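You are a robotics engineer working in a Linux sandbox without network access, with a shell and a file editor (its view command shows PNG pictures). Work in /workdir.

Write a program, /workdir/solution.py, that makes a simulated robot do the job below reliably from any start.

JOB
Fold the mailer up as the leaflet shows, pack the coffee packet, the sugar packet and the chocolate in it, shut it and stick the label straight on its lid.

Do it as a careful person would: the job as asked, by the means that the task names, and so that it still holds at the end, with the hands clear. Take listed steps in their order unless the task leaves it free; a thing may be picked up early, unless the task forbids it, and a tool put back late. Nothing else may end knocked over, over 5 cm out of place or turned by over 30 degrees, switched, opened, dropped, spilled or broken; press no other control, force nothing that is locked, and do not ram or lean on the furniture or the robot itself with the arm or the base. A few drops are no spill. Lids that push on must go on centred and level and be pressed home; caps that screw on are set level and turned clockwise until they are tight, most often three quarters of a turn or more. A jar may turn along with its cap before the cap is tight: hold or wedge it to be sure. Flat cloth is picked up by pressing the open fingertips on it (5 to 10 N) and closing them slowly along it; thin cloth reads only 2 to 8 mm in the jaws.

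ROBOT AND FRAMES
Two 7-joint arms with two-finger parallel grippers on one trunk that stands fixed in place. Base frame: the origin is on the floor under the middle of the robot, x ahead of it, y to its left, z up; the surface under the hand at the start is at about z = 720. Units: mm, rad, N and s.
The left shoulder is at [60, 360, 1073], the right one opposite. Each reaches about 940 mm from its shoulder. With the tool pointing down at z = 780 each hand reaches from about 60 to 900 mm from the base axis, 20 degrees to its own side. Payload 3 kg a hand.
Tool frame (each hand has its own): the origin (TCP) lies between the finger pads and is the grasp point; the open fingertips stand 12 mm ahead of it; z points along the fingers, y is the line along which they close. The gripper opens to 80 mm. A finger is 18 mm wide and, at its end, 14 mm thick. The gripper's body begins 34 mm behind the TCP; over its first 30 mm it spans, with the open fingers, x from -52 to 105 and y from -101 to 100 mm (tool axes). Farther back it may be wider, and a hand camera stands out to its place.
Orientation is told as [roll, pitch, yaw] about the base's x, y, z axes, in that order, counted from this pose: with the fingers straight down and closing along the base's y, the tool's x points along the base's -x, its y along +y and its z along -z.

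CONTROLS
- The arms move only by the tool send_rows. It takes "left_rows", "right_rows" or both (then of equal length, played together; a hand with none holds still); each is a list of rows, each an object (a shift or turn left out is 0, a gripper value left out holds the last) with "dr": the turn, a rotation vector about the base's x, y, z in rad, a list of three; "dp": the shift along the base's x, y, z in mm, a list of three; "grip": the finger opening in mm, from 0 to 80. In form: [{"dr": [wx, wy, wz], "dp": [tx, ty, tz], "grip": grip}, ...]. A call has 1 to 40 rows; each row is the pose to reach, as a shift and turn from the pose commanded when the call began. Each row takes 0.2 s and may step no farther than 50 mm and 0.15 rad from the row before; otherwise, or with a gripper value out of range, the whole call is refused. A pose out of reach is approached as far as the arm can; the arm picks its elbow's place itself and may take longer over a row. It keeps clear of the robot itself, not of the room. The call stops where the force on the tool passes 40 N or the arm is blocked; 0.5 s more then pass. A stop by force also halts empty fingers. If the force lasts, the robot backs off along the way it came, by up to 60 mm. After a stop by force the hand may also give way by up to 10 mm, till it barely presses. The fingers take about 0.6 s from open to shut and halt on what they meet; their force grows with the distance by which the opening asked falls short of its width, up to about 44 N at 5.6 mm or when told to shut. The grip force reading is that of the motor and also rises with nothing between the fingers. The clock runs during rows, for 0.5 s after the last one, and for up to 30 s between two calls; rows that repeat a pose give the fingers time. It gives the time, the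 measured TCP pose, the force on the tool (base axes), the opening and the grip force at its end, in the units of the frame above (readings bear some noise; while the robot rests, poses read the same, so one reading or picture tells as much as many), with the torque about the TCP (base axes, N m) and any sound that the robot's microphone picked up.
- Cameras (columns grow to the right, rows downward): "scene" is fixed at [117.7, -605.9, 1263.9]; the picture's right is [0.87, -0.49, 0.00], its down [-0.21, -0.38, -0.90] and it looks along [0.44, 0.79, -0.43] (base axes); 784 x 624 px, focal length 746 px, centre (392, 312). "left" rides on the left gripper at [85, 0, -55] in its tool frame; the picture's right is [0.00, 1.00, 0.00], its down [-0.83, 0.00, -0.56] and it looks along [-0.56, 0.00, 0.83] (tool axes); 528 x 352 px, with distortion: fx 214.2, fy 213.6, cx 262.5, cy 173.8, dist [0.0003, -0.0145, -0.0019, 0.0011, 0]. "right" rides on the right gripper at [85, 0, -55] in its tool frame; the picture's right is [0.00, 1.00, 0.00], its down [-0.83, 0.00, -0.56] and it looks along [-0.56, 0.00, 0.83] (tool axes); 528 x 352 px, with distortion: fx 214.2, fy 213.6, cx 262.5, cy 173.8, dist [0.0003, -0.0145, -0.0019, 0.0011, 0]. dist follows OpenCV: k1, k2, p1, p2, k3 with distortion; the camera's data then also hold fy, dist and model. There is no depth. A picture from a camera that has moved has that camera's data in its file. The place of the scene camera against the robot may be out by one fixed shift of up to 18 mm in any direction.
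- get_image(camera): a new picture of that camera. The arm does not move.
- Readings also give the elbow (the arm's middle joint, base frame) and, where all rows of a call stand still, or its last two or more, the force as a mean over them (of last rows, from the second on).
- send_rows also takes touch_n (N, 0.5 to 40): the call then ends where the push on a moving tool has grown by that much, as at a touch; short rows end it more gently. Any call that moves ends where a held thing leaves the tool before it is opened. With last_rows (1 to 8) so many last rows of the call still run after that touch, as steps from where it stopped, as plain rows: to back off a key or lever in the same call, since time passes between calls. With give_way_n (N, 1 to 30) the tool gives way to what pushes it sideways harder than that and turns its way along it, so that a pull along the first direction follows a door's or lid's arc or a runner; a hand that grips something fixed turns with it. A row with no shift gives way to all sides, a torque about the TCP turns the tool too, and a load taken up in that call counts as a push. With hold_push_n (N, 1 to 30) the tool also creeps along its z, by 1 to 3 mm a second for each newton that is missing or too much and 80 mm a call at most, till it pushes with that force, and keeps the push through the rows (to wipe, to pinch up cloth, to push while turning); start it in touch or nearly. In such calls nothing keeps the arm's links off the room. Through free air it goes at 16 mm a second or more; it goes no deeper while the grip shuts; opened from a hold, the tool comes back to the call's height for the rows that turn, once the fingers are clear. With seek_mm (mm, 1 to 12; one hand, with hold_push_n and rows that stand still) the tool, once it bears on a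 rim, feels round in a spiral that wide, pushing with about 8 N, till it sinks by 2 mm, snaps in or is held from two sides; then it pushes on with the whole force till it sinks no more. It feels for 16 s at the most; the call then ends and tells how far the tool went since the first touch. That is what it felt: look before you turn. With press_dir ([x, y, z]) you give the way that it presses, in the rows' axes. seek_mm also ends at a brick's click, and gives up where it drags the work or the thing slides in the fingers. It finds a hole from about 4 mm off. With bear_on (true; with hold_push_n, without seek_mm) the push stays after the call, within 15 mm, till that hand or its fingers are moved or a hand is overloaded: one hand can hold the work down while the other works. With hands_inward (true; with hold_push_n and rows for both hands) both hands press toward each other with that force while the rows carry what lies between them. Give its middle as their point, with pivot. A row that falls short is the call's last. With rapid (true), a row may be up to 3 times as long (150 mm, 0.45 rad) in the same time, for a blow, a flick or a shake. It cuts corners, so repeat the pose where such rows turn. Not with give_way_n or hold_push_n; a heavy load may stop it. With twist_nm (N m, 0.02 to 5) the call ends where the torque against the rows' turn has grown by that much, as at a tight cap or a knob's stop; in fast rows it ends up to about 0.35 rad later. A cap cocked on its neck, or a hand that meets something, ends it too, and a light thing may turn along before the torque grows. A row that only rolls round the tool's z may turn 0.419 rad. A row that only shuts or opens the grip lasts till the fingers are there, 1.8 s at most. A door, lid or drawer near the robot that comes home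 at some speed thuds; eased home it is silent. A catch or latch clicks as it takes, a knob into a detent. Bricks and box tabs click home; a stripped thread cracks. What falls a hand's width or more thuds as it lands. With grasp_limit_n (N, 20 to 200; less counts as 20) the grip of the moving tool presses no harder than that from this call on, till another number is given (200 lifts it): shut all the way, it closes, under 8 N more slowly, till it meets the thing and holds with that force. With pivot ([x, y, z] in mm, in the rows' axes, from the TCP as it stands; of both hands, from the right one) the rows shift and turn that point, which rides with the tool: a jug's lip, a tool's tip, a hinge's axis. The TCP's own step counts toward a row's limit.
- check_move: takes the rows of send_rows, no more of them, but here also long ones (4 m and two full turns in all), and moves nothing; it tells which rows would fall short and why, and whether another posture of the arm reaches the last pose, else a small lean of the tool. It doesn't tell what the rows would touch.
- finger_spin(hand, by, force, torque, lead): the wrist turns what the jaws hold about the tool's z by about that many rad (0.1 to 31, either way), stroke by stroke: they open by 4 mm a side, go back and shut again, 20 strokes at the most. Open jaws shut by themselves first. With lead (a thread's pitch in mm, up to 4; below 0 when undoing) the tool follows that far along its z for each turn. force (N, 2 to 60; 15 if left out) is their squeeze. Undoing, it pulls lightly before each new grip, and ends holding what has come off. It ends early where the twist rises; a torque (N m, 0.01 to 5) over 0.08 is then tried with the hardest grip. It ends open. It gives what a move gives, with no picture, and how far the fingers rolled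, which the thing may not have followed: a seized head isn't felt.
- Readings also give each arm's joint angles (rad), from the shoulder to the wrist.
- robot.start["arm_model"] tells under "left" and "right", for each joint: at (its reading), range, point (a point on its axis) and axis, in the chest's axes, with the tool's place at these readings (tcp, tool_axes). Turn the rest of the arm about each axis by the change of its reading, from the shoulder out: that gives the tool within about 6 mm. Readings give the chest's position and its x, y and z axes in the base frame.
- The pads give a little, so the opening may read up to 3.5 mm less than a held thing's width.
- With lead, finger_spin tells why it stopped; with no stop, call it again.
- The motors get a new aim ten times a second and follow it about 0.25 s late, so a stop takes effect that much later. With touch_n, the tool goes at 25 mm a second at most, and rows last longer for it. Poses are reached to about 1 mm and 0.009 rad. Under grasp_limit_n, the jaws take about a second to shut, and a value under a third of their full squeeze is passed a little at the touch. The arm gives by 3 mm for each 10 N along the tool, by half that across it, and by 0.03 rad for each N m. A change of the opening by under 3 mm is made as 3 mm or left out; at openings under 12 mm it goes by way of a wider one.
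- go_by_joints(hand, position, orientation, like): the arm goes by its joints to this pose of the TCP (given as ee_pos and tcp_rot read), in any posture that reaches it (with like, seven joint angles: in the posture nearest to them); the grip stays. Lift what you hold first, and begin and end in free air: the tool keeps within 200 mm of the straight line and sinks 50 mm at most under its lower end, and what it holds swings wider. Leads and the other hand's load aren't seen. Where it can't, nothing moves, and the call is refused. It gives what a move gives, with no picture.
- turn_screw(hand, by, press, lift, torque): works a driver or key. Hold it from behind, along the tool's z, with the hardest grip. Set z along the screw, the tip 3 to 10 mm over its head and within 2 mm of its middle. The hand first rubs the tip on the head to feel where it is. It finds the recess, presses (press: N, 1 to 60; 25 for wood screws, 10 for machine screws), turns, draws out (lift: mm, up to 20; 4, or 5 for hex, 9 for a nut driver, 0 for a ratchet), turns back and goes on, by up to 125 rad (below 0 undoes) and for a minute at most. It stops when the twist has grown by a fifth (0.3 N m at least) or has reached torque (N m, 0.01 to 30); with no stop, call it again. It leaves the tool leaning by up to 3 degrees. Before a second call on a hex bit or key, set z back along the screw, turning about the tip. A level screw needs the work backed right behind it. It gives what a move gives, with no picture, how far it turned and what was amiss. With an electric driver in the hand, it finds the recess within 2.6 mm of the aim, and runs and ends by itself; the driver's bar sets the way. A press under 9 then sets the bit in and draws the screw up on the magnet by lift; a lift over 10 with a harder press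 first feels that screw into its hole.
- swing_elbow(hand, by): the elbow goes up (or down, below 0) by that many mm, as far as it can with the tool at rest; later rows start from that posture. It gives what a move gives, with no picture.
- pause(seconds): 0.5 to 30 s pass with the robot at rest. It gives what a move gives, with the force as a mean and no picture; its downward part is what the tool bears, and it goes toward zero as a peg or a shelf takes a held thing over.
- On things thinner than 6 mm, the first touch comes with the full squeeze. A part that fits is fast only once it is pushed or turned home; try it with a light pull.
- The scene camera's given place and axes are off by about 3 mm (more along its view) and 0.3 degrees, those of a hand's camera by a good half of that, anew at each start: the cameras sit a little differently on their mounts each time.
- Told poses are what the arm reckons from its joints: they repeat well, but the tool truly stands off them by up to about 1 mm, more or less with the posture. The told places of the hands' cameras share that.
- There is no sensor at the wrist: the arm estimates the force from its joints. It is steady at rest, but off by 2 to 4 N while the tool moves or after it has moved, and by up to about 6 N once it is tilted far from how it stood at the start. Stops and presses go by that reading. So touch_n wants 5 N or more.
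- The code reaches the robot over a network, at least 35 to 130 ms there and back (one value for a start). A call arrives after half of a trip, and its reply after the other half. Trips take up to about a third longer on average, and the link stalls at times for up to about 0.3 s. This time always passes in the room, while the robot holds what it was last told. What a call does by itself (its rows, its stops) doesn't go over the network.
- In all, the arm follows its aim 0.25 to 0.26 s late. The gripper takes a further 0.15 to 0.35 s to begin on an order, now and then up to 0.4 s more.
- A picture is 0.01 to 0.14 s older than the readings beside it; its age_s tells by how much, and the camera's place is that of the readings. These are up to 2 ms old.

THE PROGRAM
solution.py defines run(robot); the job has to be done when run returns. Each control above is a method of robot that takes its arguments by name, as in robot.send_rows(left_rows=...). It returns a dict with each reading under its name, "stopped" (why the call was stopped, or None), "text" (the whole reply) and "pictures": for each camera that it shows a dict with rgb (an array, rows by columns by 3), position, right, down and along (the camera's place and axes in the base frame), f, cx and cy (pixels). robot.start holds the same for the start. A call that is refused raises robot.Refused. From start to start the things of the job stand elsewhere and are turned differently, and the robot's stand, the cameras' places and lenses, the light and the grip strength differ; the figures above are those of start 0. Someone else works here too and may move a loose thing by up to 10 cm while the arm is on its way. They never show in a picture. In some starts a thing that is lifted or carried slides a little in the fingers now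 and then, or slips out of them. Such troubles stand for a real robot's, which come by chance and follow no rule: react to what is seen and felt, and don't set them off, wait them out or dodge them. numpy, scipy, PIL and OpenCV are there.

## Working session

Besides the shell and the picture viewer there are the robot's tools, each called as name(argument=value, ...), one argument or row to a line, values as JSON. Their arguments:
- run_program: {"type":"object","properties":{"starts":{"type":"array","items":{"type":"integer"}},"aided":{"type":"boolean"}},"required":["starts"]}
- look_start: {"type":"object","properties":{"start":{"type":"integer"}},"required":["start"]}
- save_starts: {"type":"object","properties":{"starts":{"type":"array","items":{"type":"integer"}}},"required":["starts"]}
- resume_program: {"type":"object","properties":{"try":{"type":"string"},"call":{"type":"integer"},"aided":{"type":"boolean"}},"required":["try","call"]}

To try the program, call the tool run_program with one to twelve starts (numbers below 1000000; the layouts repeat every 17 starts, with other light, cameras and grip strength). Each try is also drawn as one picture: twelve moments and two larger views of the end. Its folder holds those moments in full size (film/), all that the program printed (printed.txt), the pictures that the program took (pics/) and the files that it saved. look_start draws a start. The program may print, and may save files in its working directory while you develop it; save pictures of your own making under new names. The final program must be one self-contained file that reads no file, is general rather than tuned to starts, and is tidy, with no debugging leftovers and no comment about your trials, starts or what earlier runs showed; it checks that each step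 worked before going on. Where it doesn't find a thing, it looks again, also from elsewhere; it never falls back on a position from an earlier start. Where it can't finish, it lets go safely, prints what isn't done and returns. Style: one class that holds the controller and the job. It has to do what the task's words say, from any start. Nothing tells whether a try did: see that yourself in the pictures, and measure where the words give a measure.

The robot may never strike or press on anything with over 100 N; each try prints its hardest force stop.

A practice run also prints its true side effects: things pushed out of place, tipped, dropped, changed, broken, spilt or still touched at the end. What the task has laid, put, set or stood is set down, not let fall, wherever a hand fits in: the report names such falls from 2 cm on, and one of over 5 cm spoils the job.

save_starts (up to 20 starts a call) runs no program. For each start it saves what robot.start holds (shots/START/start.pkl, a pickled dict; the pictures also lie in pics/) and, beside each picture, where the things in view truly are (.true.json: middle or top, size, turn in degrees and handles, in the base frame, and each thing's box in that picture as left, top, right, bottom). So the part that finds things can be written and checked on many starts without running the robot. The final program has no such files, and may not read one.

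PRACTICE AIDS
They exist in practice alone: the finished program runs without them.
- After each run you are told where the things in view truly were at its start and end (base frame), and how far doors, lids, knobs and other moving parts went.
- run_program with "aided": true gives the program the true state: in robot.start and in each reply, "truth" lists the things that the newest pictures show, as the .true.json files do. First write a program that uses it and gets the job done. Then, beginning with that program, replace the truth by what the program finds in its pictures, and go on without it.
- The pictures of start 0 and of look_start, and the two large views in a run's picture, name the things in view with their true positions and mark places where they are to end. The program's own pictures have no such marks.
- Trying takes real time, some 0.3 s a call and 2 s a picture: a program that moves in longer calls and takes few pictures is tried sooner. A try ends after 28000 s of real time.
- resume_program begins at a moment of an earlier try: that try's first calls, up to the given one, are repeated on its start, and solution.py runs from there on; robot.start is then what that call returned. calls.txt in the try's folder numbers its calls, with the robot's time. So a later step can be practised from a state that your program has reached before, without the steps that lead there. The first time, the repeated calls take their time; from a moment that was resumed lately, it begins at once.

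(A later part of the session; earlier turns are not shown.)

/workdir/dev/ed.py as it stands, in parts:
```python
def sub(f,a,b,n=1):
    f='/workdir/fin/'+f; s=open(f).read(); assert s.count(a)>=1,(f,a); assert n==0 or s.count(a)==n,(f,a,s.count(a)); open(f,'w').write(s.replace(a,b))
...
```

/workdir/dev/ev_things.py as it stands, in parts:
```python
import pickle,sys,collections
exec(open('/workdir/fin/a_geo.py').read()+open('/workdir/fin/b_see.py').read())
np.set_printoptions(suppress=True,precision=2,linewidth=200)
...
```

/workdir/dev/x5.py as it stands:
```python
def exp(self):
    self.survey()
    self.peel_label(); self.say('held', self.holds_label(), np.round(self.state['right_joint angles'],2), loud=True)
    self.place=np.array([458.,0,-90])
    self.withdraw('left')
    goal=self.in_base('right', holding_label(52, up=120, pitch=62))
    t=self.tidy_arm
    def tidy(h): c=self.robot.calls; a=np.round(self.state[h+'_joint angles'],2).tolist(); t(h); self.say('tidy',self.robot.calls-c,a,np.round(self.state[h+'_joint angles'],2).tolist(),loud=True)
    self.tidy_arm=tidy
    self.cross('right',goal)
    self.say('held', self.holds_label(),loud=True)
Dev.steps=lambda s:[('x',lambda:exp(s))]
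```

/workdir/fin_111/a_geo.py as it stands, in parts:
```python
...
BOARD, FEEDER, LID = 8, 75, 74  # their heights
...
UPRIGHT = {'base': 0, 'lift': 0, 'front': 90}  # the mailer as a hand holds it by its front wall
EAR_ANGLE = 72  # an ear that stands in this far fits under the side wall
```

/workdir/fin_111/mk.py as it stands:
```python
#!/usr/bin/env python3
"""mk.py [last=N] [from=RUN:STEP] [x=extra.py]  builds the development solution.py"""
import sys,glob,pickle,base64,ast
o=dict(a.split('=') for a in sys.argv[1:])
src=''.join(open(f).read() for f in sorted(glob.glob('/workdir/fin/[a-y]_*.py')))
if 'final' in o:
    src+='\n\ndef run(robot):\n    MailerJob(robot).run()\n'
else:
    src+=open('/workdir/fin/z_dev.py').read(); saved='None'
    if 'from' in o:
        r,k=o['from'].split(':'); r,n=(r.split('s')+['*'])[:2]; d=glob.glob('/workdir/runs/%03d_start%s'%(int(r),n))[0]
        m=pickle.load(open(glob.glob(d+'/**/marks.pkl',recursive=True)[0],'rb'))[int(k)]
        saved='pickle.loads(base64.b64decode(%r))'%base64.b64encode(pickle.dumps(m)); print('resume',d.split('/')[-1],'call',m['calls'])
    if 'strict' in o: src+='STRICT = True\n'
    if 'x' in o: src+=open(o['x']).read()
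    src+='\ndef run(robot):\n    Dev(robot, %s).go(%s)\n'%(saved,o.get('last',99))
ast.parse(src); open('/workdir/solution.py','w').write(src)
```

```bash
cd /workdir/fin; sed -n 1,450p d_job.py
```

```text
class MailerJob:
    """The robot's controller and the steps of the job. A step that goes wrong raises RuntimeError."""

    def __init__(self, robot):
        self.robot = robot
        self.state = robot.start
        self.arms = robot.start.get('arm_model')
        self.aim = {hand: self.pose(hand) for hand in HANDS}
        self.mounting = {hand: np.zeros(6) for hand in HANDS}
        self.loaded = set()  # hands that grip or press the mailer
        self.holder = None  # the hand that keeps it still while the other works
        self.carrier = None  # the hand that carries a packet
        self.place = np.array([450.0, 0, -90])  # the mailer's x, y and yaw
        self.shape = dict.fromkeys([*PANELS, 'lift'], 0)  # the angles of its creases
        self.clicks = 0  # how many have been heard
        self.edge = None  # x of the table's front edge
        self.obstacles = {}

    # ------------------------------------------------------------ controller

    def pose(self, hand):
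        axes = Rotation.from_euler('xyz', self.state[f'{hand}_tcp_rot']).as_matrix() @ DOWN
        return np.array(self.state[f'{hand}_ee_pos'], float), axes, self.width(hand)

    def width(self, hand):
        return self.state[f'{hand}_gripper_width']

    def support(self, hand):
        return self.state[f'{hand}_contact_force'][2]

    def in_base(self, hand, pose, place=None):
        frame = on_table(self.place if place is None else place)
        position, axes, opening = mirrored(pose, hand)
        return placed(position, frame), frame[0] @ axes, opening

    def row(self, hand, pose):
        position, axes, _ = self.aim[hand]
        row = {'dp': (pose[0] - position).tolist(), 'dr': Rotation.from_matrix(pose[1] @ axes.T).as_rotvec().tolist()}
        return row if pose[2] is None else {**row, 'grip': float(np.clip(pose[2], 0, 80))}

    def send(self, paths, resumes=2, **options):
        """Play lists of base-frame poses, one a row. A loaded hand keeps its aim, and so its push."""
        paths = {**{hand: [opened(self.aim[hand], None)] for hand in self.loaded}, **paths}
        count = max(map(len, paths.values()))
        paths = {hand: path + path[-1:] * (count - len(path)) for hand, path in paths.items()}
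        still = {hand for hand in paths if np.array_equal(paths[hand][-1][0], self.aim[hand][0])}
        for first in range(0, count, 40):
            part = {hand: path[first:first + 40] for hand, path in paths.items()}
            rows = {f'{hand}_rows': [self.row(hand, pose) for pose in part[hand]] for hand in part}
            self.state = self.robot.send_rows(**rows, **options)
            self.aim.update({hand: part[hand][-1] for hand in part})
            self.clicks += self.state['text'].count('click')
            stopped, short = self.state['stopped'], 'out of reach' in self.state['text']
            if stopped or short:
                break
        for hand in paths:
            if hand not in self.loaded or stopped:
                self.aim[hand] = self.pose(hand)
        if stopped:
            where = re.search(r'row (\d+) \((\w+) hand', stopped)
            if 'touch_n' in options and 'force on the tool' in stopped:
                return
            harmless = set(HANDS) - {self.holder, self.carrier} if 'left the tool' in stopped else self.loaded & still
            if not (resumes and where and where[2] in harmless):
                raise RuntimeError(stopped)
            done = min(count, first + int(where[1])) - 1
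            self.send({hand: self.rows_through(hand, paths[hand][done:], 45) for hand in paths}, resumes - 1, **options)
        elif short and max(np.linalg.norm(self.pose(hand)[0] - paths[hand][-1][0]) for hand in paths) > 15:
            raise RuntimeError('a pose is out of reach')

    def rows_through(self, hand, poses, step):
        rows = [self.aim[hand]]
        for pose in poses:
            rows += rows_between(hand, rows[-1], pose, step)
        return rows[1:]

    def travel(self, hand, *poses, step=45, **options):
        """Go through poses of the base frame, by at most `step` mm a row."""
        self.send({hand: self.rows_through(hand, poses, step)}, **options)

    def travel_both(self, **poses):
        self.send({hand: self.rows_through(hand, poses[hand], 45) for hand in poses})

    def move(self, hand, *poses, **options):
        """Go through poses of the mailer frame."""
        self.travel(hand, *[self.in_base(hand, pose) for pose in poses], **options)

    def outlook(self, hand):
        """Where a free hand waits, with its camera on the mailer."""
        return self.in_base(hand, VIEW, (max(self.place[0], 430), self.place[1], -90))

    def withdraw(self, hand, *poses):
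        """Go through poses of the mailer frame and on to the outlook."""
        self.travel(hand, *[self.in_base(hand, pose) for pose in poses], self.outlook(hand))

    def grip(self, hand, opening, **options):
        self.travel(hand, *[opened(self.aim[hand], opening)] * 3, **options)

    def seize(self, hand, name, thinnest, thickest, force=200):
        """Shut the jaws and make sure that the thing is between them."""
        self.grip(hand, 0, grasp_limit_n=force)
        if not thinnest <= self.width(hand) <= thickest:
            raise RuntimeError(f'the jaws missed the {name}')

    def wait(self, seconds):
        self.send({hand: [opened(self.aim[hand], None)] * int(5 * seconds) for hand in HANDS})

    def tidy_arm(self, hand):
        """Bring the arm step by step into a posture with room in every joint, the tool staying where it is."""
        position, axes, _ = self.aim[hand]
        now = np.array(self.state[f'{hand}_joint angles'])
        roomy = posture(self.arms[hand], hand, position - self.state['chest position'], axes, now)
        orientation = Rotation.from_matrix(axes @ DOWN).as_euler('xyz').tolist()
        for joints in np.linspace(now, roomy, int(np.abs(roomy - now).max() / 0.6 + 0.6) + 1)[1:]:
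            with suppress(self.robot.Refused):
                self.state = self.robot.go_by_joints(hand=hand, position=position.tolist(), orientation=orientation,
                                                     like=joints.tolist())
                self.aim[hand] = self.pose(hand)

    def straighten_wrist(self, hand):
        """Point the tool along the forearm, from where the wrist can bend to any side."""
        joints = np.array(self.state[f'{hand}_joint angles']) * (np.arange(7) != 5)
        position, axes, *_ = arm_chain(self.arms[hand], joints)
        with suppress(RuntimeError):
            self.travel(hand, (position + self.state['chest position'], axes, None))

    def cross(self, hand, pose):
        """Go through free air to a base-frame pose and tidy the arm, also where it gets stuck on the way."""
        try:
            self.travel(hand, pose)
        except RuntimeError:
            if self.state['stopped']:
                raise
            self.straighten_wrist(hand)
            self.tidy_arm(hand)
            self.travel(hand, pose)
        self.tidy_arm(hand)

    def approach(self, hand, far, near, pose):
        """Reach a pose by way of two others, the last stretch slowly."""
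        self.cross(hand, self.in_base(hand, far))
        self.move(hand, near)
        self.move(hand, pose, step=15)

    def bear(self, hand, force):
        """Push a hand down until it presses that much harder, and leave it loaded."""
        wanted = self.support(hand) + force
        self.loaded.add(hand)
        for _ in range(7):
            missing = wanted - self.support(hand)
            if missing < 3:
                break
            self.travel(hand, opened(shifted(self.aim[hand], 0, 0, -min(5, missing / 3)), None), step=1, touch_n=30)

    def press(self, hand, x, y, axes, opening=80, force=10):
        """Hold the flat card down with the fingertips."""
        pose = np.array([x, y, 10.0]), axes, opening
        self.cross(hand, self.in_base(hand, shifted(pose, 0, 0, 80)))
        self.move(hand, shifted(pose, 0, 0, 16))
        self.move(hand, pose, step=2, touch_n=8)
        self.bear(hand, force)

    def release(self, hand, *way):
        """Open a loaded hand, lift it and go on through poses of the mailer frame to the outlook."""
        self.grip(hand, max(50, self.width(hand)))
        self.travel(hand, opened(shifted(self.aim[hand], 0, 0, 65), None))
        self.loaded.discard(hand)
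        self.holder = None if self.holder == hand else self.holder
        self.aim[hand] = self.pose(hand)
        self.withdraw(hand, *way)

    def back_off(self, hand):
        """Set down what the hand carries, let go and leave for the outlook."""
        self.loaded.discard(hand)
        self.aim[hand] = self.pose(hand)
        if self.carrier == hand and self.state[f'{hand}_gripper_force'] > 8:
            drop = self.aim[hand][0][2] - TABLE - 20
            self.travel(hand, opened(shifted(self.aim[hand], 0, 0, -drop), None), step=5, touch_n=8)
        self.carrier = None if self.carrier == hand else self.carrier
        self.holder = None if self.holder == hand else self.holder
        if self.aim[hand][0][2] < TABLE + 280:
            self.grip(hand, min(80, self.width(hand) + 25))
            with suppress(RuntimeError):
                self.travel(hand, opened(backed(self.aim[hand], 50), None), step=15)
            (x, y, z), axes, _ = self.aim[hand]
            level = turn(lean_and_yaw(axes, hand)[3] * Z) @ DOWN
            with suppress(RuntimeError):
                self.travel(hand, (np.array([max(x, 330), y, max(z, TABLE + 300)]), level, None), step=15)
        self.tidy_arm(hand)
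        self.withdraw(hand)

    def attempt(self, step, check, *arguments, tries=3):
        """Do a step until its check passes."""
        for tries_left in reversed(range(tries)):
            try:
                step(*arguments)
                trouble = 'it did not stay as it should'
            except RuntimeError as error:
                trouble = str(error)
                for hand in sorted(HANDS, key=lambda hand: hand == self.holder):
                    if hand != self.holder or self.width(hand) < 0.8:
                        self.back_off(hand)
            if check(*arguments):
                return
            if not tries_left:
                raise RuntimeError(trouble)

    # ------------------------------------------------------------ looking

    def picture(self, hand):
        return remounted(prepared(self.robot.get_image(camera=hand)['pictures'][hand]), self.mounting[hand])

    def match(self, guesses, hands):
        """Fit the mailer to pictures from where the hands are.

        A guess gives (expected angle, spread) for creases that may have moved; the best one wins."""
        pictures = [self.picture(hand) for hand in hands]
        ranges = [(10, 2)] if self.holder else [(35, 6)] if self.loaded else [(35, 6), (150, 44)]
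        fits = []
        for limits in ranges:
            fits += [fit_mailer(pictures, self.place, self.shape, guess, *limits) for guess in guesses]
            _, share, place, shape = max(fits, key=lambda fit: fit[0])
            if share > 0.7:
                break
        if share < 0.45:
            return None
        self.place, self.shape = place, shape
        if len(hands) == 1 and shape['front'] > 45:  # from one side, a standing box looks a little too near
            self.place[1] += 2 * SIDE[hands[0]]
        return pictures

    def look(self, *guesses, hands=None):
        """Find the mailer from the outlooks, or else from near them."""
        hands = hands or [hand for hand in HANDS if hand not in self.loaded]
        for offset in (None, (-30, 0, 40), (50, 0, 20)):
            for hand in hands:
                if offset:
                    self.travel(hand, shifted(self.outlook(hand), *offset))
                self.tidy_arm(hand)
            pictures = self.match(guesses, hands)
            if pictures:
                return pictures
        raise RuntimeError('the mailer is not to be seen')

    def near(self, spread, *names):
        """A guess that these creases are much as they were."""
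        return {name: (self.shape[name], spread) for name in names}

    def find(self, name):
        """Middle of the top and yaw of a packet or the label, looked for from where the hand is and then from elsewhere."""
        hand, level, clarity = ('right', FEEDER, 0.4) if name == 'label' else ('left', BOARD, 0.3)
        for offset in (None, (0, 0, 30), (-100, 0, 30), (-50, 150 * SIDE[hand], 30), (120, 0, 30)):
            if offset:
                self.travel(hand, shifted(self.aim[hand], 0, 0, max(0, TABLE + 300 - self.aim[hand][0][2])),
                            shifted(SURVEY[hand], *offset))
            picture = self.picture(hand)
            fit = fit_block(picture, name, SIZES[name], level)
            if name in PACKETS and self.obstacles and distances([(*fit[1][:2], TABLE)], *self.obstacles['board'])[0] > 0:
                fit = fit_block(picture, name, SIZES[name], 0)
            if fit[0] > clarity:
                return fit[1:]
        raise RuntimeError(f'the {name} is not to be seen')

    def home_in(self, hand, name, hover):
        """Follow a thing until it is where the hand hovers; `hover` gives that pose for its middle and yaw."""
        self.travel(hand, SURVEY[hand])
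        middle, yaw = self.find(name)
        for _ in range(4):
            self.cross(hand, hover(middle, yaw))
            last, (middle, yaw) = middle, self.find(name)
            if np.linalg.norm(middle - last) < 15:
                return middle, yaw
        raise RuntimeError(f'the {name} does not keep still')

    def survey(self):
        """Find the mailer, the cameras' true mounting, the table's edge and what stands in the way."""
        self.travel_both(**{hand: [SURVEY[hand]] for hand in HANDS})
        views = [(hand, self.picture(hand)) for hand in HANDS]
        self.place = search_places([picture for _, picture in views], self.place, self.shape, 150, 50)
        things = {name: self.find(name) for name in SIZES}
        self.obstacles = blocks_in_the_way(things, right_end(views[1][1], things['label'][0][1] - 110))
        self.travel_both(**{hand: [self.outlook(hand)] for hand in HANDS})
        pictures = self.look({})
        self.edge = front_edge(pictures)
        self.mounting = mounting_errors(views + list(zip(HANDS, pictures)), self.place)
        self.look({})

    # ------------------------------------------------------------ moving and holding the mailer

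    def best_place(self, work, places, home):
        """The place that leaves a footprint room, as near to a home place as may be."""
        places = np.array(places, float)
        costs = np.abs(places - home) @ (0.1, 0.04, 0.5)
        best, best_score = None, -np.inf
        for k in np.argsort(costs):
            if ROOM - costs[k] < best_score:
                break
            score = min(ROOM, clearance(work, places[k], self.obstacles)) - costs[k]
            if score > best_score:
                best, best_score = places[k], score
        return best

    def station(self, work):
        """A place for the mailer that is handy for both arms and leaves a footprint room."""
        places = [(x, y, yaw) for x in np.arange(max(380, self.edge + 90), 521, 10) for y in range(-160, 161, 10)
                  for yaw in range(-105, -74, 5)]
        return self.best_place(work, places, (470, self.place[1] / 2, -90))

    def room_for(self, hand, *poses):
        """The footprint of a hand in these poses while the other holds the front wall."""
        holding = [on_front_wall(), shifted(on_front_wall(), 10, 0, 60)]
        return footprint({**self.shape, **UPRIGHT}, **{hand: poses, OTHER[hand]: holding})

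    def ear_room(self, hand):
        back = sweep(lambda ear: behind_back_ear(ear, 85), -24, 100, 25)
        front = sweep(behind_front_ear, -16, 40, 25)
        return self.room_for(hand, *back, backed(back[0], 60), *front, backed(front[0], 65))

    def flap_room(self, hand):
        return self.room_for(hand, shifted(beside_flap(0), 24, 0, 3), *sweep(under_flap, 24, 50),
                             shifted(under_flap(35), 60, 0, 25), astride_side_wall(110, 36, 96, 28))

    def roll_room(self, hand):
        return self.room_for(hand, *sweep(under_flap, 35, 50), shifted(under_flap(35), 60, 0, 20), astride_side_wall(110, 36, 96, 28))

    def lane(self, work, xs, ahead):
        """A square place for the mailer, at one of these x and best so far ahead, that leaves a footprint room."""
        return self.best_place(work, [(x, y, -90) for x in xs for y in range(-130, 131, 10)], (ahead, self.place[1], -90))

    def drag(self, goal):
        """Slide the flat blank to a place under the fingertips of both hands."""
        for _ in range(9):
            if np.all(np.abs(goal - self.place) < (5, 15, 3)):
                return
            for hand in HANDS:
                self.press(hand, 160, 30, leaning(camera=-90), opening=0, force=0)
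            for hand in HANDS:
                self.bear(hand, 9)
            way = 1.05 * (goal - self.place)
            length = np.linalg.norm(way[:2]) + 2.8 * abs(way[2])
            places = self.place + np.linspace(0, min(1, 200 / length), int(min(200, length) / 6) + 2)[1:, None] * way
            axes, origin = on_table(self.place)
            poses = {hand: ((self.aim[hand][0] - origin) @ axes, axes.T @ self.aim[hand][1], None) for hand in HANDS}
            with suppress(RuntimeError):  # a stroke that is stopped short is made up for by the next
                self.send({hand: [self.in_base(hand, mirrored(poses[hand], hand), place) for place in places] for hand in HANDS})
                self.place = places[-1]
            self.loaded.clear()
            self.travel_both(**{hand: [shifted(self.aim[hand], 0, 0, 60), self.outlook(hand)] for hand in HANDS})
            self.look(self.near(8, 'back'))
        raise RuntimeError('the blank does not follow the hands')

    def tow(self, goal):
        """Move the blank to a place by the left wing of its raised lid."""
        for _ in range(4):
            if np.all(np.abs(goal - self.place) < (25, 15, 4)):
                return
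            pose = on_wing(self.shape['back'], self.shape['left wing'], 60)
            self.approach('left', shifted(pose, 130, 0, 40), shifted(pose, 70, 0, 0), pose)
            self.seize('left', 'wing', 0.8, 7)
            self.travel('left', *[self.in_base('left', opened(pose, 0), place) for place in np.linspace(self.place, goal, 11)[1:]])
            self.place = goal.copy()
            self.grip('left', 40)
            self.withdraw('left', shifted(opened(pose, 40), 70, 0, 0), shifted(pose, 130, 0, 40))
            self.look(self.near(8, 'back', 'left wing'))
        raise RuntimeError('the blank does not follow the hand')

    def take_front_wall(self, hand, station):
        """Grip the front wall as it stands, raise it and bring the base down under it at a station."""
        tilt, wall, lift, start = self.shape['base'], self.shape['front'], self.shape['lift'], self.place
        slope = max(tilt + wall, 72)
        pose = on_front_wall(tilt, wall, lift)[0], on_front_wall(0, slope)[1], 70
        self.approach(hand, shifted(pose, 0, 0, 70), shifted(pose, 0, 0, 60), pose)
        self.seize(hand, 'front wall', 0.8, 7)

        def lowering(share):
            pose = on_front_wall(tilt * share, 90 + (slope - tilt - 90) * share, np.interp(share, (0, 0.3, 1), (5, 2, lift)))
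            return self.in_base(hand, pose, start + (station - start) * np.interp(share, (0.1, 0.8), (1, 0)))
        self.travel(hand, *map(lowering, np.linspace(1, 0, 25)))
        self.place = station
        self.shape.update(UPRIGHT)

    def hold(self, hand, work, station=None):
        """Have a hand hold the mailer down by its front wall, where a footprint has room."""
        if station is None:
            station = self.station(work)
            enough = min(ROOM, clearance(work, station, self.obstacles)) - 5
            if self.holder and clearance(work, self.place, self.obstacles) > enough and self.place[0] > station[0] - 35:
                station = self.place
        if not self.holder:
            self.take_front_wall(hand, station)
        elif self.holder != hand:
            pose = on_front_wall(opening=50)
            self.approach(hand, shifted(pose, 110, 0, 110), shifted(pose, 10, 0, 60), pose)
            self.seize(hand, 'front wall', 0.8, 7)
            self.loaded.add(hand)
            self.release(self.holder, shifted(pose, 150, 0, 130))
        self.holder = hand
        self.loaded.add(hand)
        self.move(hand, on_front_wall(lift=5), step=15)
        self.place = station
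        self.move(hand, on_front_wall(lift=5), step=15)
        self.move(hand, on_front_wall(lift=-8), step=2, touch_n=6)
        self.bear(hand, 13)
        self.withdraw(OTHER[hand])

    def steady(self, hand):
        """Have a hand keep the box still by its side wall."""
        if self.holder == hand:
            return
        pose = on_side_wall(50)
        self.approach(hand, shifted(pose, 110, -20, 130), shifted(pose, 0, -15, 50), pose)
        self.seize(hand, 'side wall', 5, 15, force=20)
        self.loaded.add(hand)
        if self.holder:
            self.let_go_of_side_wall()
        self.holder = hand

    def let_go_of_side_wall(self):
        hand, self.holder = self.holder, None
        self.grip(hand, 50)
        self.loaded.discard(hand)
        self.withdraw(hand, shifted(on_side_wall(50), 0, -15, 50), shifted(on_side_wall(50), 150, -10, 130))

    # ------------------------------------------------------------ front and back walls

    def get_under_wing(self):
        """Rock the blank on the table's edge, so that the lid rises and comes down on the left fingers."""
        work = footprint({}, left=[shifted(under_wing(22), 60, 0, 10), *sweep(under_wing, 22, 60), backed(on_wing(40, 6, 60), 30)],
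                         right=[shifted(ROCKING, 0, 0, 55), shifted(ON_BASE, 0, 0, 60)])
        self.drag(self.lane(work, [self.edge + 91.5], self.edge + 91.5))
        start = shifted(under_wing(22), 0, -10, 0)
        self.move('left', (np.array([260, 200, 200]), pointing((-0.8, 0, -0.6), -Y), 0), shifted(start, 70, 0, 90))
        self.tidy_arm('left')
        self.move('right', shifted(ROCKING, 0, 0, 55), shifted(ROCKING, 0, 0, 11))
        self.move('right', shifted(ROCKING, 0, 0, -0.6 * (129 + self.edge - self.place[0])), step=3)
        self.move('left', shifted(start, 60, 0, 10))
        self.move('left', start, step=15)
        self.move('right', shifted(ROCKING, 0, 0, 15), step=3)
        self.move('right', shifted(ROCKING, 0, 0, 55))
        self.move('right', shifted(ON_BASE, 0, 0, 55), shifted(ON_BASE, 0, 0, 27))
        free = self.support('right')
        self.move('right', shifted(ON_BASE, 0, 0, 2), step=2.5, touch_n=30)
        self.bear('right', free + 17 - self.support('right'))
        self.place = self.place - (10, 2, 0)
        if not self.match([{'back': (21, 8), 'lid': (8, 5), 'left wing': (15, 10)}], ['left']) or self.shape['back'] < 13:
            raise RuntimeError('the fingers missed the lid')

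    def start_back_crease(self):
```

```bash
cd /workdir/fin; sed -n 451,920p d_job.py
```

```text
        """Lift the lid off the left fingers' resting place to upright, so that it stays half raised."""
        self.get_under_wing()
        axes, origin = on_table(self.place)
        corner = (self.aim['left'][0] + self.aim['left'][1] @ (FINGER_CORNER * (1, -1, 1)) - origin) @ axes
        turned, shift = panel_frames(self.shape)['left wing']
        contact = np.clip(((corner - shift) @ turned)[:2] * (-1, 1), (110, 205), (130, 235))

        def lifting(back):
            return under_wing(back, contact + np.interp(back, (22, 100), (0, 1)) * np.array([1, 4]))
        self.move('left', *sweep(lifting, 25, 100, 5))
        self.wait(10)
        self.withdraw('left', *sweep(lifting, 100, 32, 5), shifted(lifting(32), 60, 0, 5), shifted(lifting(32), 120, 15, 60))
        self.release('right', upright(0, -10, 130, -90))

    def lid_is_raised(self):
        self.look({'back': (30, 34), 'lid': (2, 8), 'left wing': (6, 12)})
        return self.shape['back'] > 33

    def raise_back_wall(self):
        """Lift lid and back wall past upright, then crease the wall with the other hand."""
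        work = footprint(self.shape, left=[*sweep(under_wing, 33, 137), backed(on_wing(40, 6, 60), 30)], right=[upright(238, 10, 14)])
        self.tow(self.lane(work, np.arange(max(395, self.edge + 90), 496, 10), 445))
        start = under_wing(self.shape['back'] - 10)
        self.approach('left', shifted(start, 120, 15, 60), shifted(start, 70, 10, 20), start)
        bent = {'back': (132, 15), 'lid': (5, 10), 'left wing': (8, 10), 'left back ear': (-5, 10), 'right back ear': (-3, 10)}
        self.press('right', 238, 10, leaning(), force=18)
        self.move('left', *sweep(under_wing, self.shape['back'] - 5, 137, 5))
        self.release('right')
        self.look(bent, hands=['right'])
        if self.shape['back'] < 119:
            raise RuntimeError('the lid has not come over')
        start = behind_back_wall(125)
        self.move('right', shifted(start, 130, 30, 90), shifted(start, 0, 15, 60), start)
        self.move('right', behind_back_wall(161), step=2)
        self.loaded.add('right')
        self.wait(15)
        self.move('right', start, step=4)
        self.loaded.discard('right')
        self.withdraw('right', shifted(start, 0, 15, 60), shifted(start, 190, 0, 90))
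        self.look(bent, hands=['right'])
        self.press('right', 238, 10, leaning(), force=18)
        self.withdraw('left', *sweep(under_wing, 137, 72, 5), shifted(under_wing(72), 120, 15, 60))
        self.release('right')
        self.shape['back'] = 88

    def back_wall_stands(self):
        self.look({**self.near(50, 'back'), **self.near(10, 'lid', 'left wing', 'left back ear', 'right back ear')})
        return self.shape['back'] > 70

    def tip_blank(self):
        """Push the lid over until the blank lies on it and the front wall stands in the air."""
        start = self.shape['back'] - self.shape['base'] + 0.7 * self.shape['lid'] + 15
        self.move('left', shifted(before_lid(start), 20, 0, 55), before_lid(start))
        self.withdraw('left', *sweep(before_lid, start, 18, 4), upright(150, 250, 300, 0, 0))

    def blank_is_tipped(self):
        tipped = self.shape['back'] - 16
        self.shape.update({'left back ear': -2, 'right back ear': -5})
        self.look({'base': (tipped, 25), 'back': (tipped, 25), 'lift': (1, 3), 'lid': (0, 8)})
        return self.shape['base'] > 45

    def raise_front_wall(self):
        hand = 'right' if self.place[1] > 0 else 'left'
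        self.hold(hand, self.ear_room(OTHER[hand]))

    def front_wall_stands(self):
        if self.holder:
            self.look({'back': (72, 25), **self.near(8, 'lid', 'left wing', 'left back ear', 'right back ear')})
        else:
            self.look({**self.near(90, 'base'), **self.near(25, 'back'), 'front': (30, 50), 'lift': (1, 3)})
        return self.holder is not None

    # ------------------------------------------------------------ ears

    def prepare(self, hand, work):
        """Let the other hand hold the mailer where this one has room, and look at it."""
        self.hold(OTHER[hand], work)
        self.look({**self.near(12, 'back'), **self.near(6, 'lid', f'{hand} wing', f'{hand} back ear', f'{hand} front ear')})

    def turn_wing_back(self, hand):
        """Bend a wing out of the way of the work in front of it."""
        self.prepare(hand, self.ear_room(hand))
        back, wing = self.shape['back'], min(0, self.shape[f'{hand} wing'])
        pose = on_wing(back, wing, 80)
        self.approach(hand, shifted(backed(pose, 60), 40, 0, 20), backed(pose, 60), pose)
        self.grip(hand, 5)
        self.move(hand, *sweep(lambda b: on_wing(b, wing), back, 86, 4), *sweep(lambda w: on_wing(86, w), wing, -100))
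        self.wait(8)
        self.move(hand, *sweep(lambda w: on_wing(86, w), -100, -56))
        self.grip(hand, 40)
        clear = backed(on_wing(86, -56, 40), 60)
        self.withdraw(hand, clear, shifted(clear, 80, -60, 30))

    def wing_is_back(self, hand):
        self.look({'back': (80, 20), 'lid': (0, 8), f'{hand} wing': (-40, 50), **self.near(8, f'{hand} back ear')})
        return self.shape[f'{hand} wing'] < -35

    def fold_ears(self, hand):
        """Push the back ear and the front ear well past square, so that they spring back to about square."""
        for name, behind in ((f'{hand} back ear', lambda ear: behind_back_ear(ear, self.shape['back'])),
                             (f'{hand} front ear', behind_front_ear)):
            if self.shape[name] < EAR_ANGLE:
                first = self.shape[name] - 16
                near = backed(behind(first), 65)
                self.approach(hand, shifted(near, 0, 60, 90), near, behind(first))
                self.move(hand, *sweep(behind, first, 145))
                self.wait(10)
                self.move(hand, *sweep(behind, 145, 68), shifted(behind(68), 40, -10, 90))
        self.withdraw(hand)

    def ears_are_folded(self, hand):
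        ears = {f'{hand} back ear': (60, 70), f'{hand} front ear': (60, 70)}
        self.look({'back': (76, 18), 'lid': (0, 6), **ears})
        return min(self.shape[name] for name in ears) > EAR_ANGLE

    # ------------------------------------------------------------ side walls

    def raise_flap(self, hand):
        """Tilt the mailer back so that the flat side flap comes down on the fingers, and crease the flap."""
        holder = OTHER[hand]
        self.prepare(hand, self.flap_room(hand))
        lift = max(-2, self.pose(holder)[0][2] - TABLE - on_front_wall()[0][2])
        self.move(holder, *sweep(lambda tilt: on_front_wall(tilt, lift=lift), 0, 30, 4.5))
        pose = beside_flap(lift)
        self.approach(hand, shifted(pose, 50, 0, 120), shifted(pose, 30, 0, 60), shifted(pose, 24, 0, 3))
        self.move(hand, pose, step=15)
        self.move(holder, *sweep(lambda tilt: on_front_wall(tilt, lift=lift + 1), 30, 0, 4.5))
        self.bear(holder, 15)
        self.move(hand, *sweep(under_flap, 24, 98, 6))
        self.wait(3)
        self.withdraw(hand, *sweep(under_flap, 98, 35, 6), shifted(under_flap(35), 60, 0, 25), shifted(under_flap(35), 70, 0, 150))

    def flap_is_up(self, hand):
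        self.look({f'{hand} outer wall': (36, 40), f'{hand} wall top': (4, 8), f'{hand} inner wall': (2, 6),
                   **self.near(15, 'back'), **self.near(6, 'lid', f'{hand} back ear', f'{hand} front ear')})
        return self.shape[f'{hand} outer wall'] > 28

    def stand_back_wall_up(self, hand):
        first = self.shape['back'] - 12
        self.withdraw(hand, shifted(behind_tuck(first), 200, 0, 50), behind_tuck(first), *sweep(behind_tuck, first, 88, 4),
                      *[behind_tuck(88)] * 2, *sweep(behind_tuck, 88, 72, 6), shifted(behind_tuck(72), 0, 0, 50),
                      shifted(behind_tuck(72), 220, -80, 50))

    def back_wall_is_square(self, hand):
        self.look({'back': (82, 14), 'lid': (0, 6), **self.near(8, f'{hand} outer wall', f'{hand} back ear')})
        return self.shape['back'] > 80

    def straddle_side_wall(self, hand):
        """Roll the flap over the ears and come down astride it; one that has been rolled before is taken from above."""
        first = self.shape[f'{hand} outer wall'] - 11
        far = shifted(under_flap(first), 70, 0, 150)
        if self.shape[f'{hand} inner wall'] < 14:
            self.approach(hand, far, shifted(under_flap(first), 60, 0, 20), under_flap(first))
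            self.move(hand, *sweep(under_flap, first, 88, 6))
            way = [from_side(118, 115, 50, 0, 0), *sweep(over_side_wall, 0, 60, 5)]
        else:
            way = sweep(lambda x: astride_side_wall(x, np.interp(x, (110, 135), (62, 46)), 50, 80), 180, 112, 5)
            self.approach(hand, far, shifted(way[0], 70, 0, 40), way[0])
        self.move(hand, *way, *sweep(lambda pitch: astride_side_wall(110.5, 62, pitch, 54), 52, 90, 5.5),
                  *sweep(lambda z: astride_side_wall(110.5, z, 90, np.interp(z, (36, 62), (42, 54))), 62, 36, 4))

    def pinch_side_wall(self, hand):
        """Shut the jaws on the rolled wall, rocking them where its tabs catch on the base."""
        for _ in range(3):
            self.move(hand, *[astride_side_wall(110, 36, pitch, 28) for pitch in (92, 94, 96)], grasp_limit_n=200)
            self.move(hand, *[astride_side_wall(109.5, 36, 96, 18, 0)] * 5)
            for pitch in (90, 84, 80):
                self.move(hand, *[astride_side_wall(109.5, 36, pitch, max(10, self.width(hand) - 2), 0)] * 2)
                if self.width(hand) < 11:
                    return
            self.grip(hand, 28)

    def roll_side_wall(self, hand):
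        """Roll the flap over the ears, pinch it flat and push it down until its tabs click."""
        if self.place[0] < 440:
            self.prepare(hand, self.roll_room(hand))
        if self.shape['back'] < 85:
            self.attempt(self.stand_back_wall_up, self.back_wall_is_square, hand)
        self.straddle_side_wall(hand)
        self.loaded.add(hand)
        clicks = self.clicks
        self.pinch_side_wall(hand)
        for z in (36, 33, 30, 28, 26, 24, 22):
            if self.clicks > clicks or self.support(hand) > 28:
                break
            self.move(hand, *[opened(astride_side_wall(109.3, z, 90, 10), None)] * 2, grasp_limit_n=20)
        eased = opened(astride_side_wall(109.3, 35, 90, 10), None)
        self.move(hand, eased, eased)
        self.release(hand, shifted(eased, 100, 0, 110))

    def side_wall_is_locked(self, hand):
        names = [f'{hand} {part}' for part in ('outer wall', 'wall top', 'inner wall', 'back ear', 'front ear')]
        locked = dict(zip(names, ((90, 4), (75, 4), (105, 4), (90, 2), (90, 2))))
        sprung = dict(zip(names, ((48, 14), (38, 4), (45, 45), (82, 8), (86, 4))))
        self.look(*[{'back': (86, 8), 'lid': (0, 6), **guess} for guess in (locked, sprung)])
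        return self.shape[names[0]] > 80

    def fold_side_walls(self):
        for hand in ('right', 'left'):
            self.attempt(self.raise_flap, self.flap_is_up, hand)
            self.attempt(self.roll_side_wall, self.side_wall_is_locked, hand)
            self.shape[f'{hand} outer wall'] = 90

    def leave_open_box(self):
        """Put the box in front of both arms and let go of it."""
        work = footprint(self.shape)
        self.hold(self.holder, work, self.best_place(work, [(470, y, -90) for y in range(-100, 101, 10)], (470, 0, -90)))
        self.release(self.holder, shifted(on_front_wall(opening=50), 150, 0, 130))
        self.look(self.near(6, 'back', 'lid', 'left wing', 'right wing'))

    # ------------------------------------------------------------ packing

    def pull_clear(self, middle):
        """Drag a packet under the fingertips toward the free table on the left of the box."""
        way = (self.in_base('left', BESIDE_BOX)[0] - middle) * (1, 1, 0)
        left = -on_table(self.place)[0] @ X
        pose = middle + TIP * Z, pointing(-Z - left / 4, left), 16
        self.travel('left', shifted(self.aim['left'], 0, 0, 50), shifted(pose, 0, 0, 80))
        self.travel('left', shifted(pose, 0, 0, -12), step=4, touch_n=6)
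        self.bear('left', 5)
        self.travel('left', opened(shifted(self.aim['left'], *way * min(1, 110 / np.linalg.norm(way))), None), step=10)
        self.loaded.discard('left')
        self.travel('left', shifted(self.aim['left'], 0, 0, 100))

    def pick_up(self, name):
        """Take a packet by its long sides; one that has fallen on its edge is taken by its faces."""
        _, width, height = SIZES[name]

        def gripping(middle, yaw, up=70, opening=80):
            along = turn(wrapped(yaw - 163, 180) * Z + 163 * Z) @ X
            return middle + 8 * along + (TIP - PINCH + up) * Z, pointing(-Z, along), opening
        found = self.home_in('left', name, gripping)
        pose = gripping(*found, 0, width + 12)
        if distances(hand_points(pose), self.place, BOX).min() > 5:
            self.travel('left', *[shifted(pose, 0, 0, 45)] * 3)
            self.travel('left', pose, step=5, touch_n=8)
        if self.aim['left'][0][2] > pose[0][2] + 5:
            self.pull_clear(found[0])
            raise RuntimeError(f'the {name} lies too close to something')
        self.seize('left', name, height - 5, width + 4, force=20)
        self.carrier = 'left'
        self.travel('left', gripping(*found, 110, None))

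    def put_in_box(self, name):
        (_, width, height), (x, lean) = SIZES[name], PACKETS[name]
        self.pick_up(name)
        reach = TIP + height - PINCH  # from the TCP down to the packet's underside
        z = 8 + reach * cos(lean) + width / 2 * sin(abs(lean)) if lean else 43.5
        pose = np.array([x + reach * sin(lean), -4, z]), leaning(lean, 0, -90), None
        self.move('left', (BESIDE_BOX[0], pose[1], None))
        self.look(self.near(6, 'back', 'lid'), hands=['right'])
        self.move('left', shifted(pose, 0, -8, 125 - z), shifted(pose, 0, 0, 50))
        self.move('left', pose, step=5, touch_n=8)
        self.grip('left', self.width('left') + 7)
        self.carrier = None
        self.move('left', opened(shifted(pose, 0, -8, 125 - z), None))

    def is_packed(self, name):
        self.move('left', upright(0, -25, 160, -90))
        picture = self.picture('left')
        self.move('left', shifted(BESIDE_BOX, 0, 0, 30))
        inside = placed(box_points([(-96, 96), (-65, 65), (22, 22)], 3), on_table(self.place))
        share = sample(likeness(picture, name), project(picture, inside)[None]).mean()
        return share * 192 * 130 > 0.3 * SIZES[name][0] * SIZES[name][1]

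    def pack(self, name):
        self.attempt(self.put_in_box, self.is_packed, name, tries=8)

    # ------------------------------------------------------------ shutting

    def fold_wing(self, hand):
        self.steady(OTHER[hand])
        first = self.shape[f'{hand} wing'] - 13
        start = behind_wing(first)
        self.approach(hand, shifted(start, 110, -60, 110), shifted(start, 20, 10, 70), start)
        self.move(hand, *sweep(behind_wing, first, 148))
        self.wait(10)
        self.withdraw(hand, *sweep(behind_wing, 148, 65), shifted(behind_wing(65), 60, -30, 70))

    def wing_is_in(self, hand):
        self.look({f'{hand} wing': (30, 90), 'back': (90, 4), 'lid': (0, 10)})
        return self.shape[f'{hand} wing'] > 78

    def fold_tuck(self):
        self.steady('left')
        lid, first = self.shape['lid'] + self.shape['back'] - 90, max(0, self.shape['tuck'])
        pose = on_tuck(first, lid, 50)
        self.move('right', shifted(backed(pose, 75), 160, -60, 0))
        self.approach('right', backed(pose, 75), backed(pose, 50), pose)
        self.seize('right', 'tuck flap', 0.8, 7)
        self.move('right', *sweep(lambda tuck: on_tuck(tuck, np.interp(tuck, (first, 100), (lid, -10))), first, 114, 7))
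        self.wait(8)
        self.move('right', *sweep(lambda tuck: on_tuck(tuck, np.interp(tuck, (70, 114), (0, -10))), 114, 70, 7))
        self.grip('right', 40)
        self.move('right', backed(on_tuck(70, 0, 40), 55))
        self.let_go_of_side_wall()

    def tuck_is_bent(self):
        self.look({'tuck': (45, 55), 'back': (90, 4), 'lid': (0, 12)}, hands=['left'])
        return self.shape['tuck'] > 50

    def swing_lid_down(self):
        """Take the lid by the tuck's crease, bend the tuck in and lead it down behind the front wall."""
        lid, tuck = self.shape['lid'] + self.shape['back'] - 90, self.shape['tuck']
        bending = [(0, tuck - 8, 48, -25, 20), (6, 95, 42, -25, 8), (10, 112, 38, -28, 0)]
        pressing = [(0, 68, 23, 46), (4, 70, 10, 80), (10, 88, 0, 80)]
        start = astride_tuck(lid, *blend(bending, 0))
        self.move('right', backed(start, 50))
        self.move('right', start, step=15)
        self.move('right', *[astride_tuck(lid, *blend(bending, k)) for k in range(11)],
                  *sweep(lambda angle: astride_tuck(angle, 112, 38, np.interp(angle, (0, 68), (-28, -45))), lid, 68, 4),
                  *[on_lid(*blend(pressing, k)) for k in range(11)])

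    def close_lid(self):
        if self.shape['lid'] < 45:
            self.swing_lid_down()
        else:
            self.move('right', shifted(on_lid(88), 0, 0, 120), shifted(on_lid(self.shape['lid']), 0, 0, 10))
        self.move('right', on_lid(92), step=1, touch_n=10)
        self.wait(8)
        self.move('right', shifted(on_lid(90), 0, 0, 30), step=10)
        self.withdraw('right', shifted(on_lid(90), 0, 0, 120))

    def lid_is_shut(self):
        self.shape.update({'back': 90, 'tuck': 90, 'left wing': 90, 'right wing': 90})
        self.look({'lid': (90, 4)}, {'lid': (60, 24)})
        return self.shape['lid'] > 81

    def shut(self):
        self.withdraw('left')
        self.look(self.near(8, 'back', 'lid', 'left wing', 'right wing'))
        for hand in HANDS:
            self.attempt(self.fold_wing, self.wing_is_in, hand)
        self.attempt(self.fold_tuck, self.tuck_is_bent)
        self.attempt(self.close_lid, self.lid_is_shut)

    # ------------------------------------------------------------ labelling

    def peel_label(self):
        """Hook up the end of the label that stands out from the feeder, pinch it and peel the label off."""
        def over(middle, yaw, pose=upright(0, -20, 100)):
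            axes = turn((wrapped(yaw + 90, 180) - 90) * Z)
            return middle + axes @ pose[0], axes @ pose[1], pose[2]

        def follow(*points, step):
            self.travel('right', *[over(*found, at_label(*point)) for point in points], step=step)
        found = self.home_in('right', 'label', over)
        follow((-45, 60, 52, 56), step=45)
        self.tidy_arm('right')
        follow((-52, 30, 52, 56), (-52, 8, 52, 56), step=15)
        follow(*[(-52, 8, 52, 30)] * 4, (-44.5, 8, 52, 30), (-42.5, 26, 52, 30), step=4)
        self.grip('right', 0, grasp_limit_n=200)
        follow((-38, 50, 56), (-20, 85, 60), (5, 125, 62), step=5)

    def holds_label(self):
        self.grip('right', 0, grasp_limit_n=200)
        return self.width('right') > 0.05

    def lay_label(self):
        """Set the label's far end on the lid, lower the rest and slide the jaws off it while the other hand holds it down."""
        if not self.holds_label():
            self.attempt(self.peel_label, self.holds_label)
        before = self.place
        self.look({}, hands=['left'])
        if np.all(np.abs(self.place - before) < (10, 10, 3)):
            self.place = before
        self.cross('right', self.in_base('right', holding_label(52, up=120, pitch=62)))
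        self.move('right', holding_label(52, up=50))
        self.move('right', holding_label(52, up=8), step=10)
        lowering = [holding_label(*point) for point in ((52, 98, -2), (40, 97), (28, 96), (16, 96), (9, 95.5))]
        self.move('right', *lowering, step=4)
        pin = np.array([-LABEL_OFFSET, 46, LID + 2 + TIP]), leaning(0, 20, 90), 36
        self.approach('left', shifted(pin, 170, 30, 130), backed(pin, 60), shifted(pin, 0, 0, 10))
        self.move('left', shifted(pin, 0, 0, -4), step=2, touch_n=6)
        self.bear('left', 5)
        loose = opened(shifted(lowering[-1], *-7 * lowering[-1][1][:, 1]), 14)
        self.move('right', *[loose] * 6)
        self.move('right', shifted(loose, 0, -30, 0), step=2)
        self.release('left', shifted(pin, 170, 30, 130))
        self.withdraw('right', opened(holding_label(10, 130, 100, 75), 14))

    def label_on_lid(self):
        """The label's X, Y and skew on the lid, if it lies there."""
        fits = [fit_block(picture, 'label', SIZES['label'], LID) for picture in self.look({})]
        axes, origin = on_table(self.place)
        found = [(*((middle - origin) @ axes)[:2], wrapped(yaw - self.place[2], 180)) for clarity, middle, yaw in fits if clarity > 0.3]
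        found = [place for place in found if abs(place[0]) < 100 and abs(place[1]) < 60]
        return tuple(np.mean(found, 0)) if found else None

    def stick_label(self):
        """Lay the label on the lid and dab it down from its far end to its near end."""
        self.attempt(self.lay_label, self.label_on_lid)
        x, y, skew = self.label_on_lid()
        for along in (45, 15, -15, -45):
            pose = upright(x, y + along, LID + 2 + TIP, -90, 36)
            self.move('right', shifted(pose, 0, 0, 40), shifted(pose, 0, 0, 8))
            self.move('right', shifted(pose, 0, 0, -4), step=2, touch_n=6)
            self.move('right', shifted(pose, 0, 0, 15))
        self.withdraw('right', shifted(pose, 0, 0, 100))
        if abs(skew) > 8 or not self.lid_is_shut():
            raise RuntimeError('the label is askew or the lid has come up')

    # ------------------------------------------------------------ the job

    def raise_back(self):
        self.attempt(self.start_back_crease, self.lid_is_raised)
        self.attempt(self.raise_back_wall, self.back_wall_stands)

    def raise_front(self):
        self.attempt(self.tip_blank, self.blank_is_tipped)
        self.attempt(self.raise_front_wall, self.front_wall_stands)

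    def turn_ears_in(self):
        for hand in (OTHER[self.holder], self.holder):
            self.attempt(self.turn_wing_back, self.wing_is_back, hand)
            self.attempt(self.fold_ears, self.ears_are_folded, hand)

    def steps(self):
        """(what it does, method, arguments) for each step in its order."""
        return [('find the things', self.survey),
                ('raise the back wall', self.raise_back),
                ('raise the front wall', self.raise_front),
                ('turn the ears in', self.turn_ears_in),
                ('fold the side walls', self.fold_side_walls),
                ('set the box down', self.leave_open_box),
                *[(f'pack the {name}', self.pack, name) for name in PACKETS],
                ('shut the lid', self.shut),
                ('stick the label on', self.stick_label)]

    def run(self):
        steps = self.steps()
        for k, (_, method, *arguments) in enumerate(steps):
            try:
                method(*arguments)
            except (RuntimeError, self.robot.Refused) as error:
                self.let_go()
                print(f'Stopped: {error}. Not done: {", ".join(step[0] for step in steps[k:])}.')
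                return
        print('The mailer is folded, packed, shut and labelled.')

    def let_go(self):
        for hand in sorted(HANDS, key=lambda hand: hand == self.holder):
            try:
                self.back_off(hand)
            except (RuntimeError, self.robot.Refused) as error:
                print(f'The {hand} hand could not get clear: {error}.')
```

```bash
cd /workdir/fin; cat > /tmp/e1.py <<'EOF'
from ed import *
sub('d_job.py', "hand, level, clarity = ('right', FEEDER, 0.4) if name == 'label' else ('left', BOARD, 0.3)", "hand, level = ('right', FEEDER) if name == 'label' else ('left', BOARD)")
sub('d_job.py', "if fit[0] > clarity:", "if fit[0] > CLEAR:")
sub('d_job.py', "for clarity, middle, yaw in fits if clarity > 0.3]", "for clarity, middle, yaw in fits if clarity > CLEAR]")
sub('a_geo.py', "EAR_ANGLE = 72", "CLEAR = 0.47  # a packet or label that shows this clearly is there\nEAR_ANGLE = 72")
EOF
PYTHONPATH=/workdir/dev python /tmp/e1.py; ./mk.py x=/workdir/dev/x5.py; cat /workdir/dev/ev3.py | head -60; cat /workdir/dev/ed.py
```

```text
exec(open('/workdir/dev/ev_things.py').read())
import cam,json
def blank(P,m,yaw,size):
    q=dict(P); rgb=P['rgb'].copy(); px=project(P,placed([(x*(size[0]/2+4),y*(size[1]/2+4),z) for x,y in ((-1,-1),(1,-1),(1,1),(-1,1)) for z in (8,size[2]+9)],on_table((*m[:2],yaw))))
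    cv2.fillConvexPoly(rgb,cv2.convexHull(px.round().astype(np.int32)),(140,120,95)); q['rgb']=rgb; return prepared(q)
if sys.argv[1]=='a':
  for name in PACKETS:
    R=[]
    for o in [o for o in D if o['name']==name and name in o['T'] and int(o['run'][:3])>=104][::3]:
        P=pic(o['pics']['left'],o['mounting']['left']); t=o['T'][name]; r=fit_block(P,name,SIZES[name],BOARD if t['centre'][2]>733 else 0)
        f=fit_block(blank(P,t['centre'],t['yaw'],SIZES[name]),name,SIZES[name],BOARD)
        R.append([int(o['run'].split('start')[1]),r[0],np.linalg.norm((r[1]-t['centre'])[:2]),f[0]])
    R=np.array(R); print(name,len(R),'true',np.percentile(R[:,1],[0,5,50,100]),'err',R[:,2].max(),'false',np.percentile(R[:,3],[50,95,100]))
else:
  for name in PACKETS:
    R=[]
    for n in range(100,140):
        fn='/workdir/shots/%d/pics/000_left.png'%n; T=json.load(open(fn[:-4]+'.true.json')); T=T if isinstance(T,list) else T['things']; T={t['name']:t for t in T}
        if name not in T: continue
        P=prepared(cam.load(fn)); t=T[name]; c=np.array(t['centre'])
        if sample(P['clear'],project(P,c+np.array([(x,y,0) for x in (-45,45) for y in (-45,45)]))[None]).min()<1: continue
        r=fit_block(P,name,SIZES[name],BOARD); R.append([n,r[0],np.linalg.norm((r[1]-c)[:2])])
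    R=np.array(R); print(name,len(R),'true',np.percentile(R[:,1],[0,5,50,100]),'err',R[:,2].max(),R[np.argsort(R[:,1])[:3]].round(2).tolist())
def sub(f,a,b,n=1):
    f='/workdir/fin/'+f; s=open(f).read(); assert s.count(a)>=1,(f,a); assert n==0 or s.count(a)==n,(f,a,s.count(a)); open(f,'w').write(s.replace(a,b))
def meth(name,new,f='d_job.py',ind='    '):
    import re,textwrap
    if ind and new.strip() and not new.lstrip('\n').startswith(ind): new=textwrap.indent(new,ind)
    f='/workdir/fin/'+f; s=open(f).read(); i=s.index('\n'+ind+'def %s('%name)+1
    m=re.search(r'\n\n+(?=%s(def |# ---|@)|[^\s])'%ind if ind else r'\n\n\n(?=\S)',s[i:]); j=i+m.start() if m else len(s)-1
    open(f,'w').write(s[:i]+new.strip('\n')+s[j:] if new.strip() else s[:i]+s[j:].lstrip('\n'))
```

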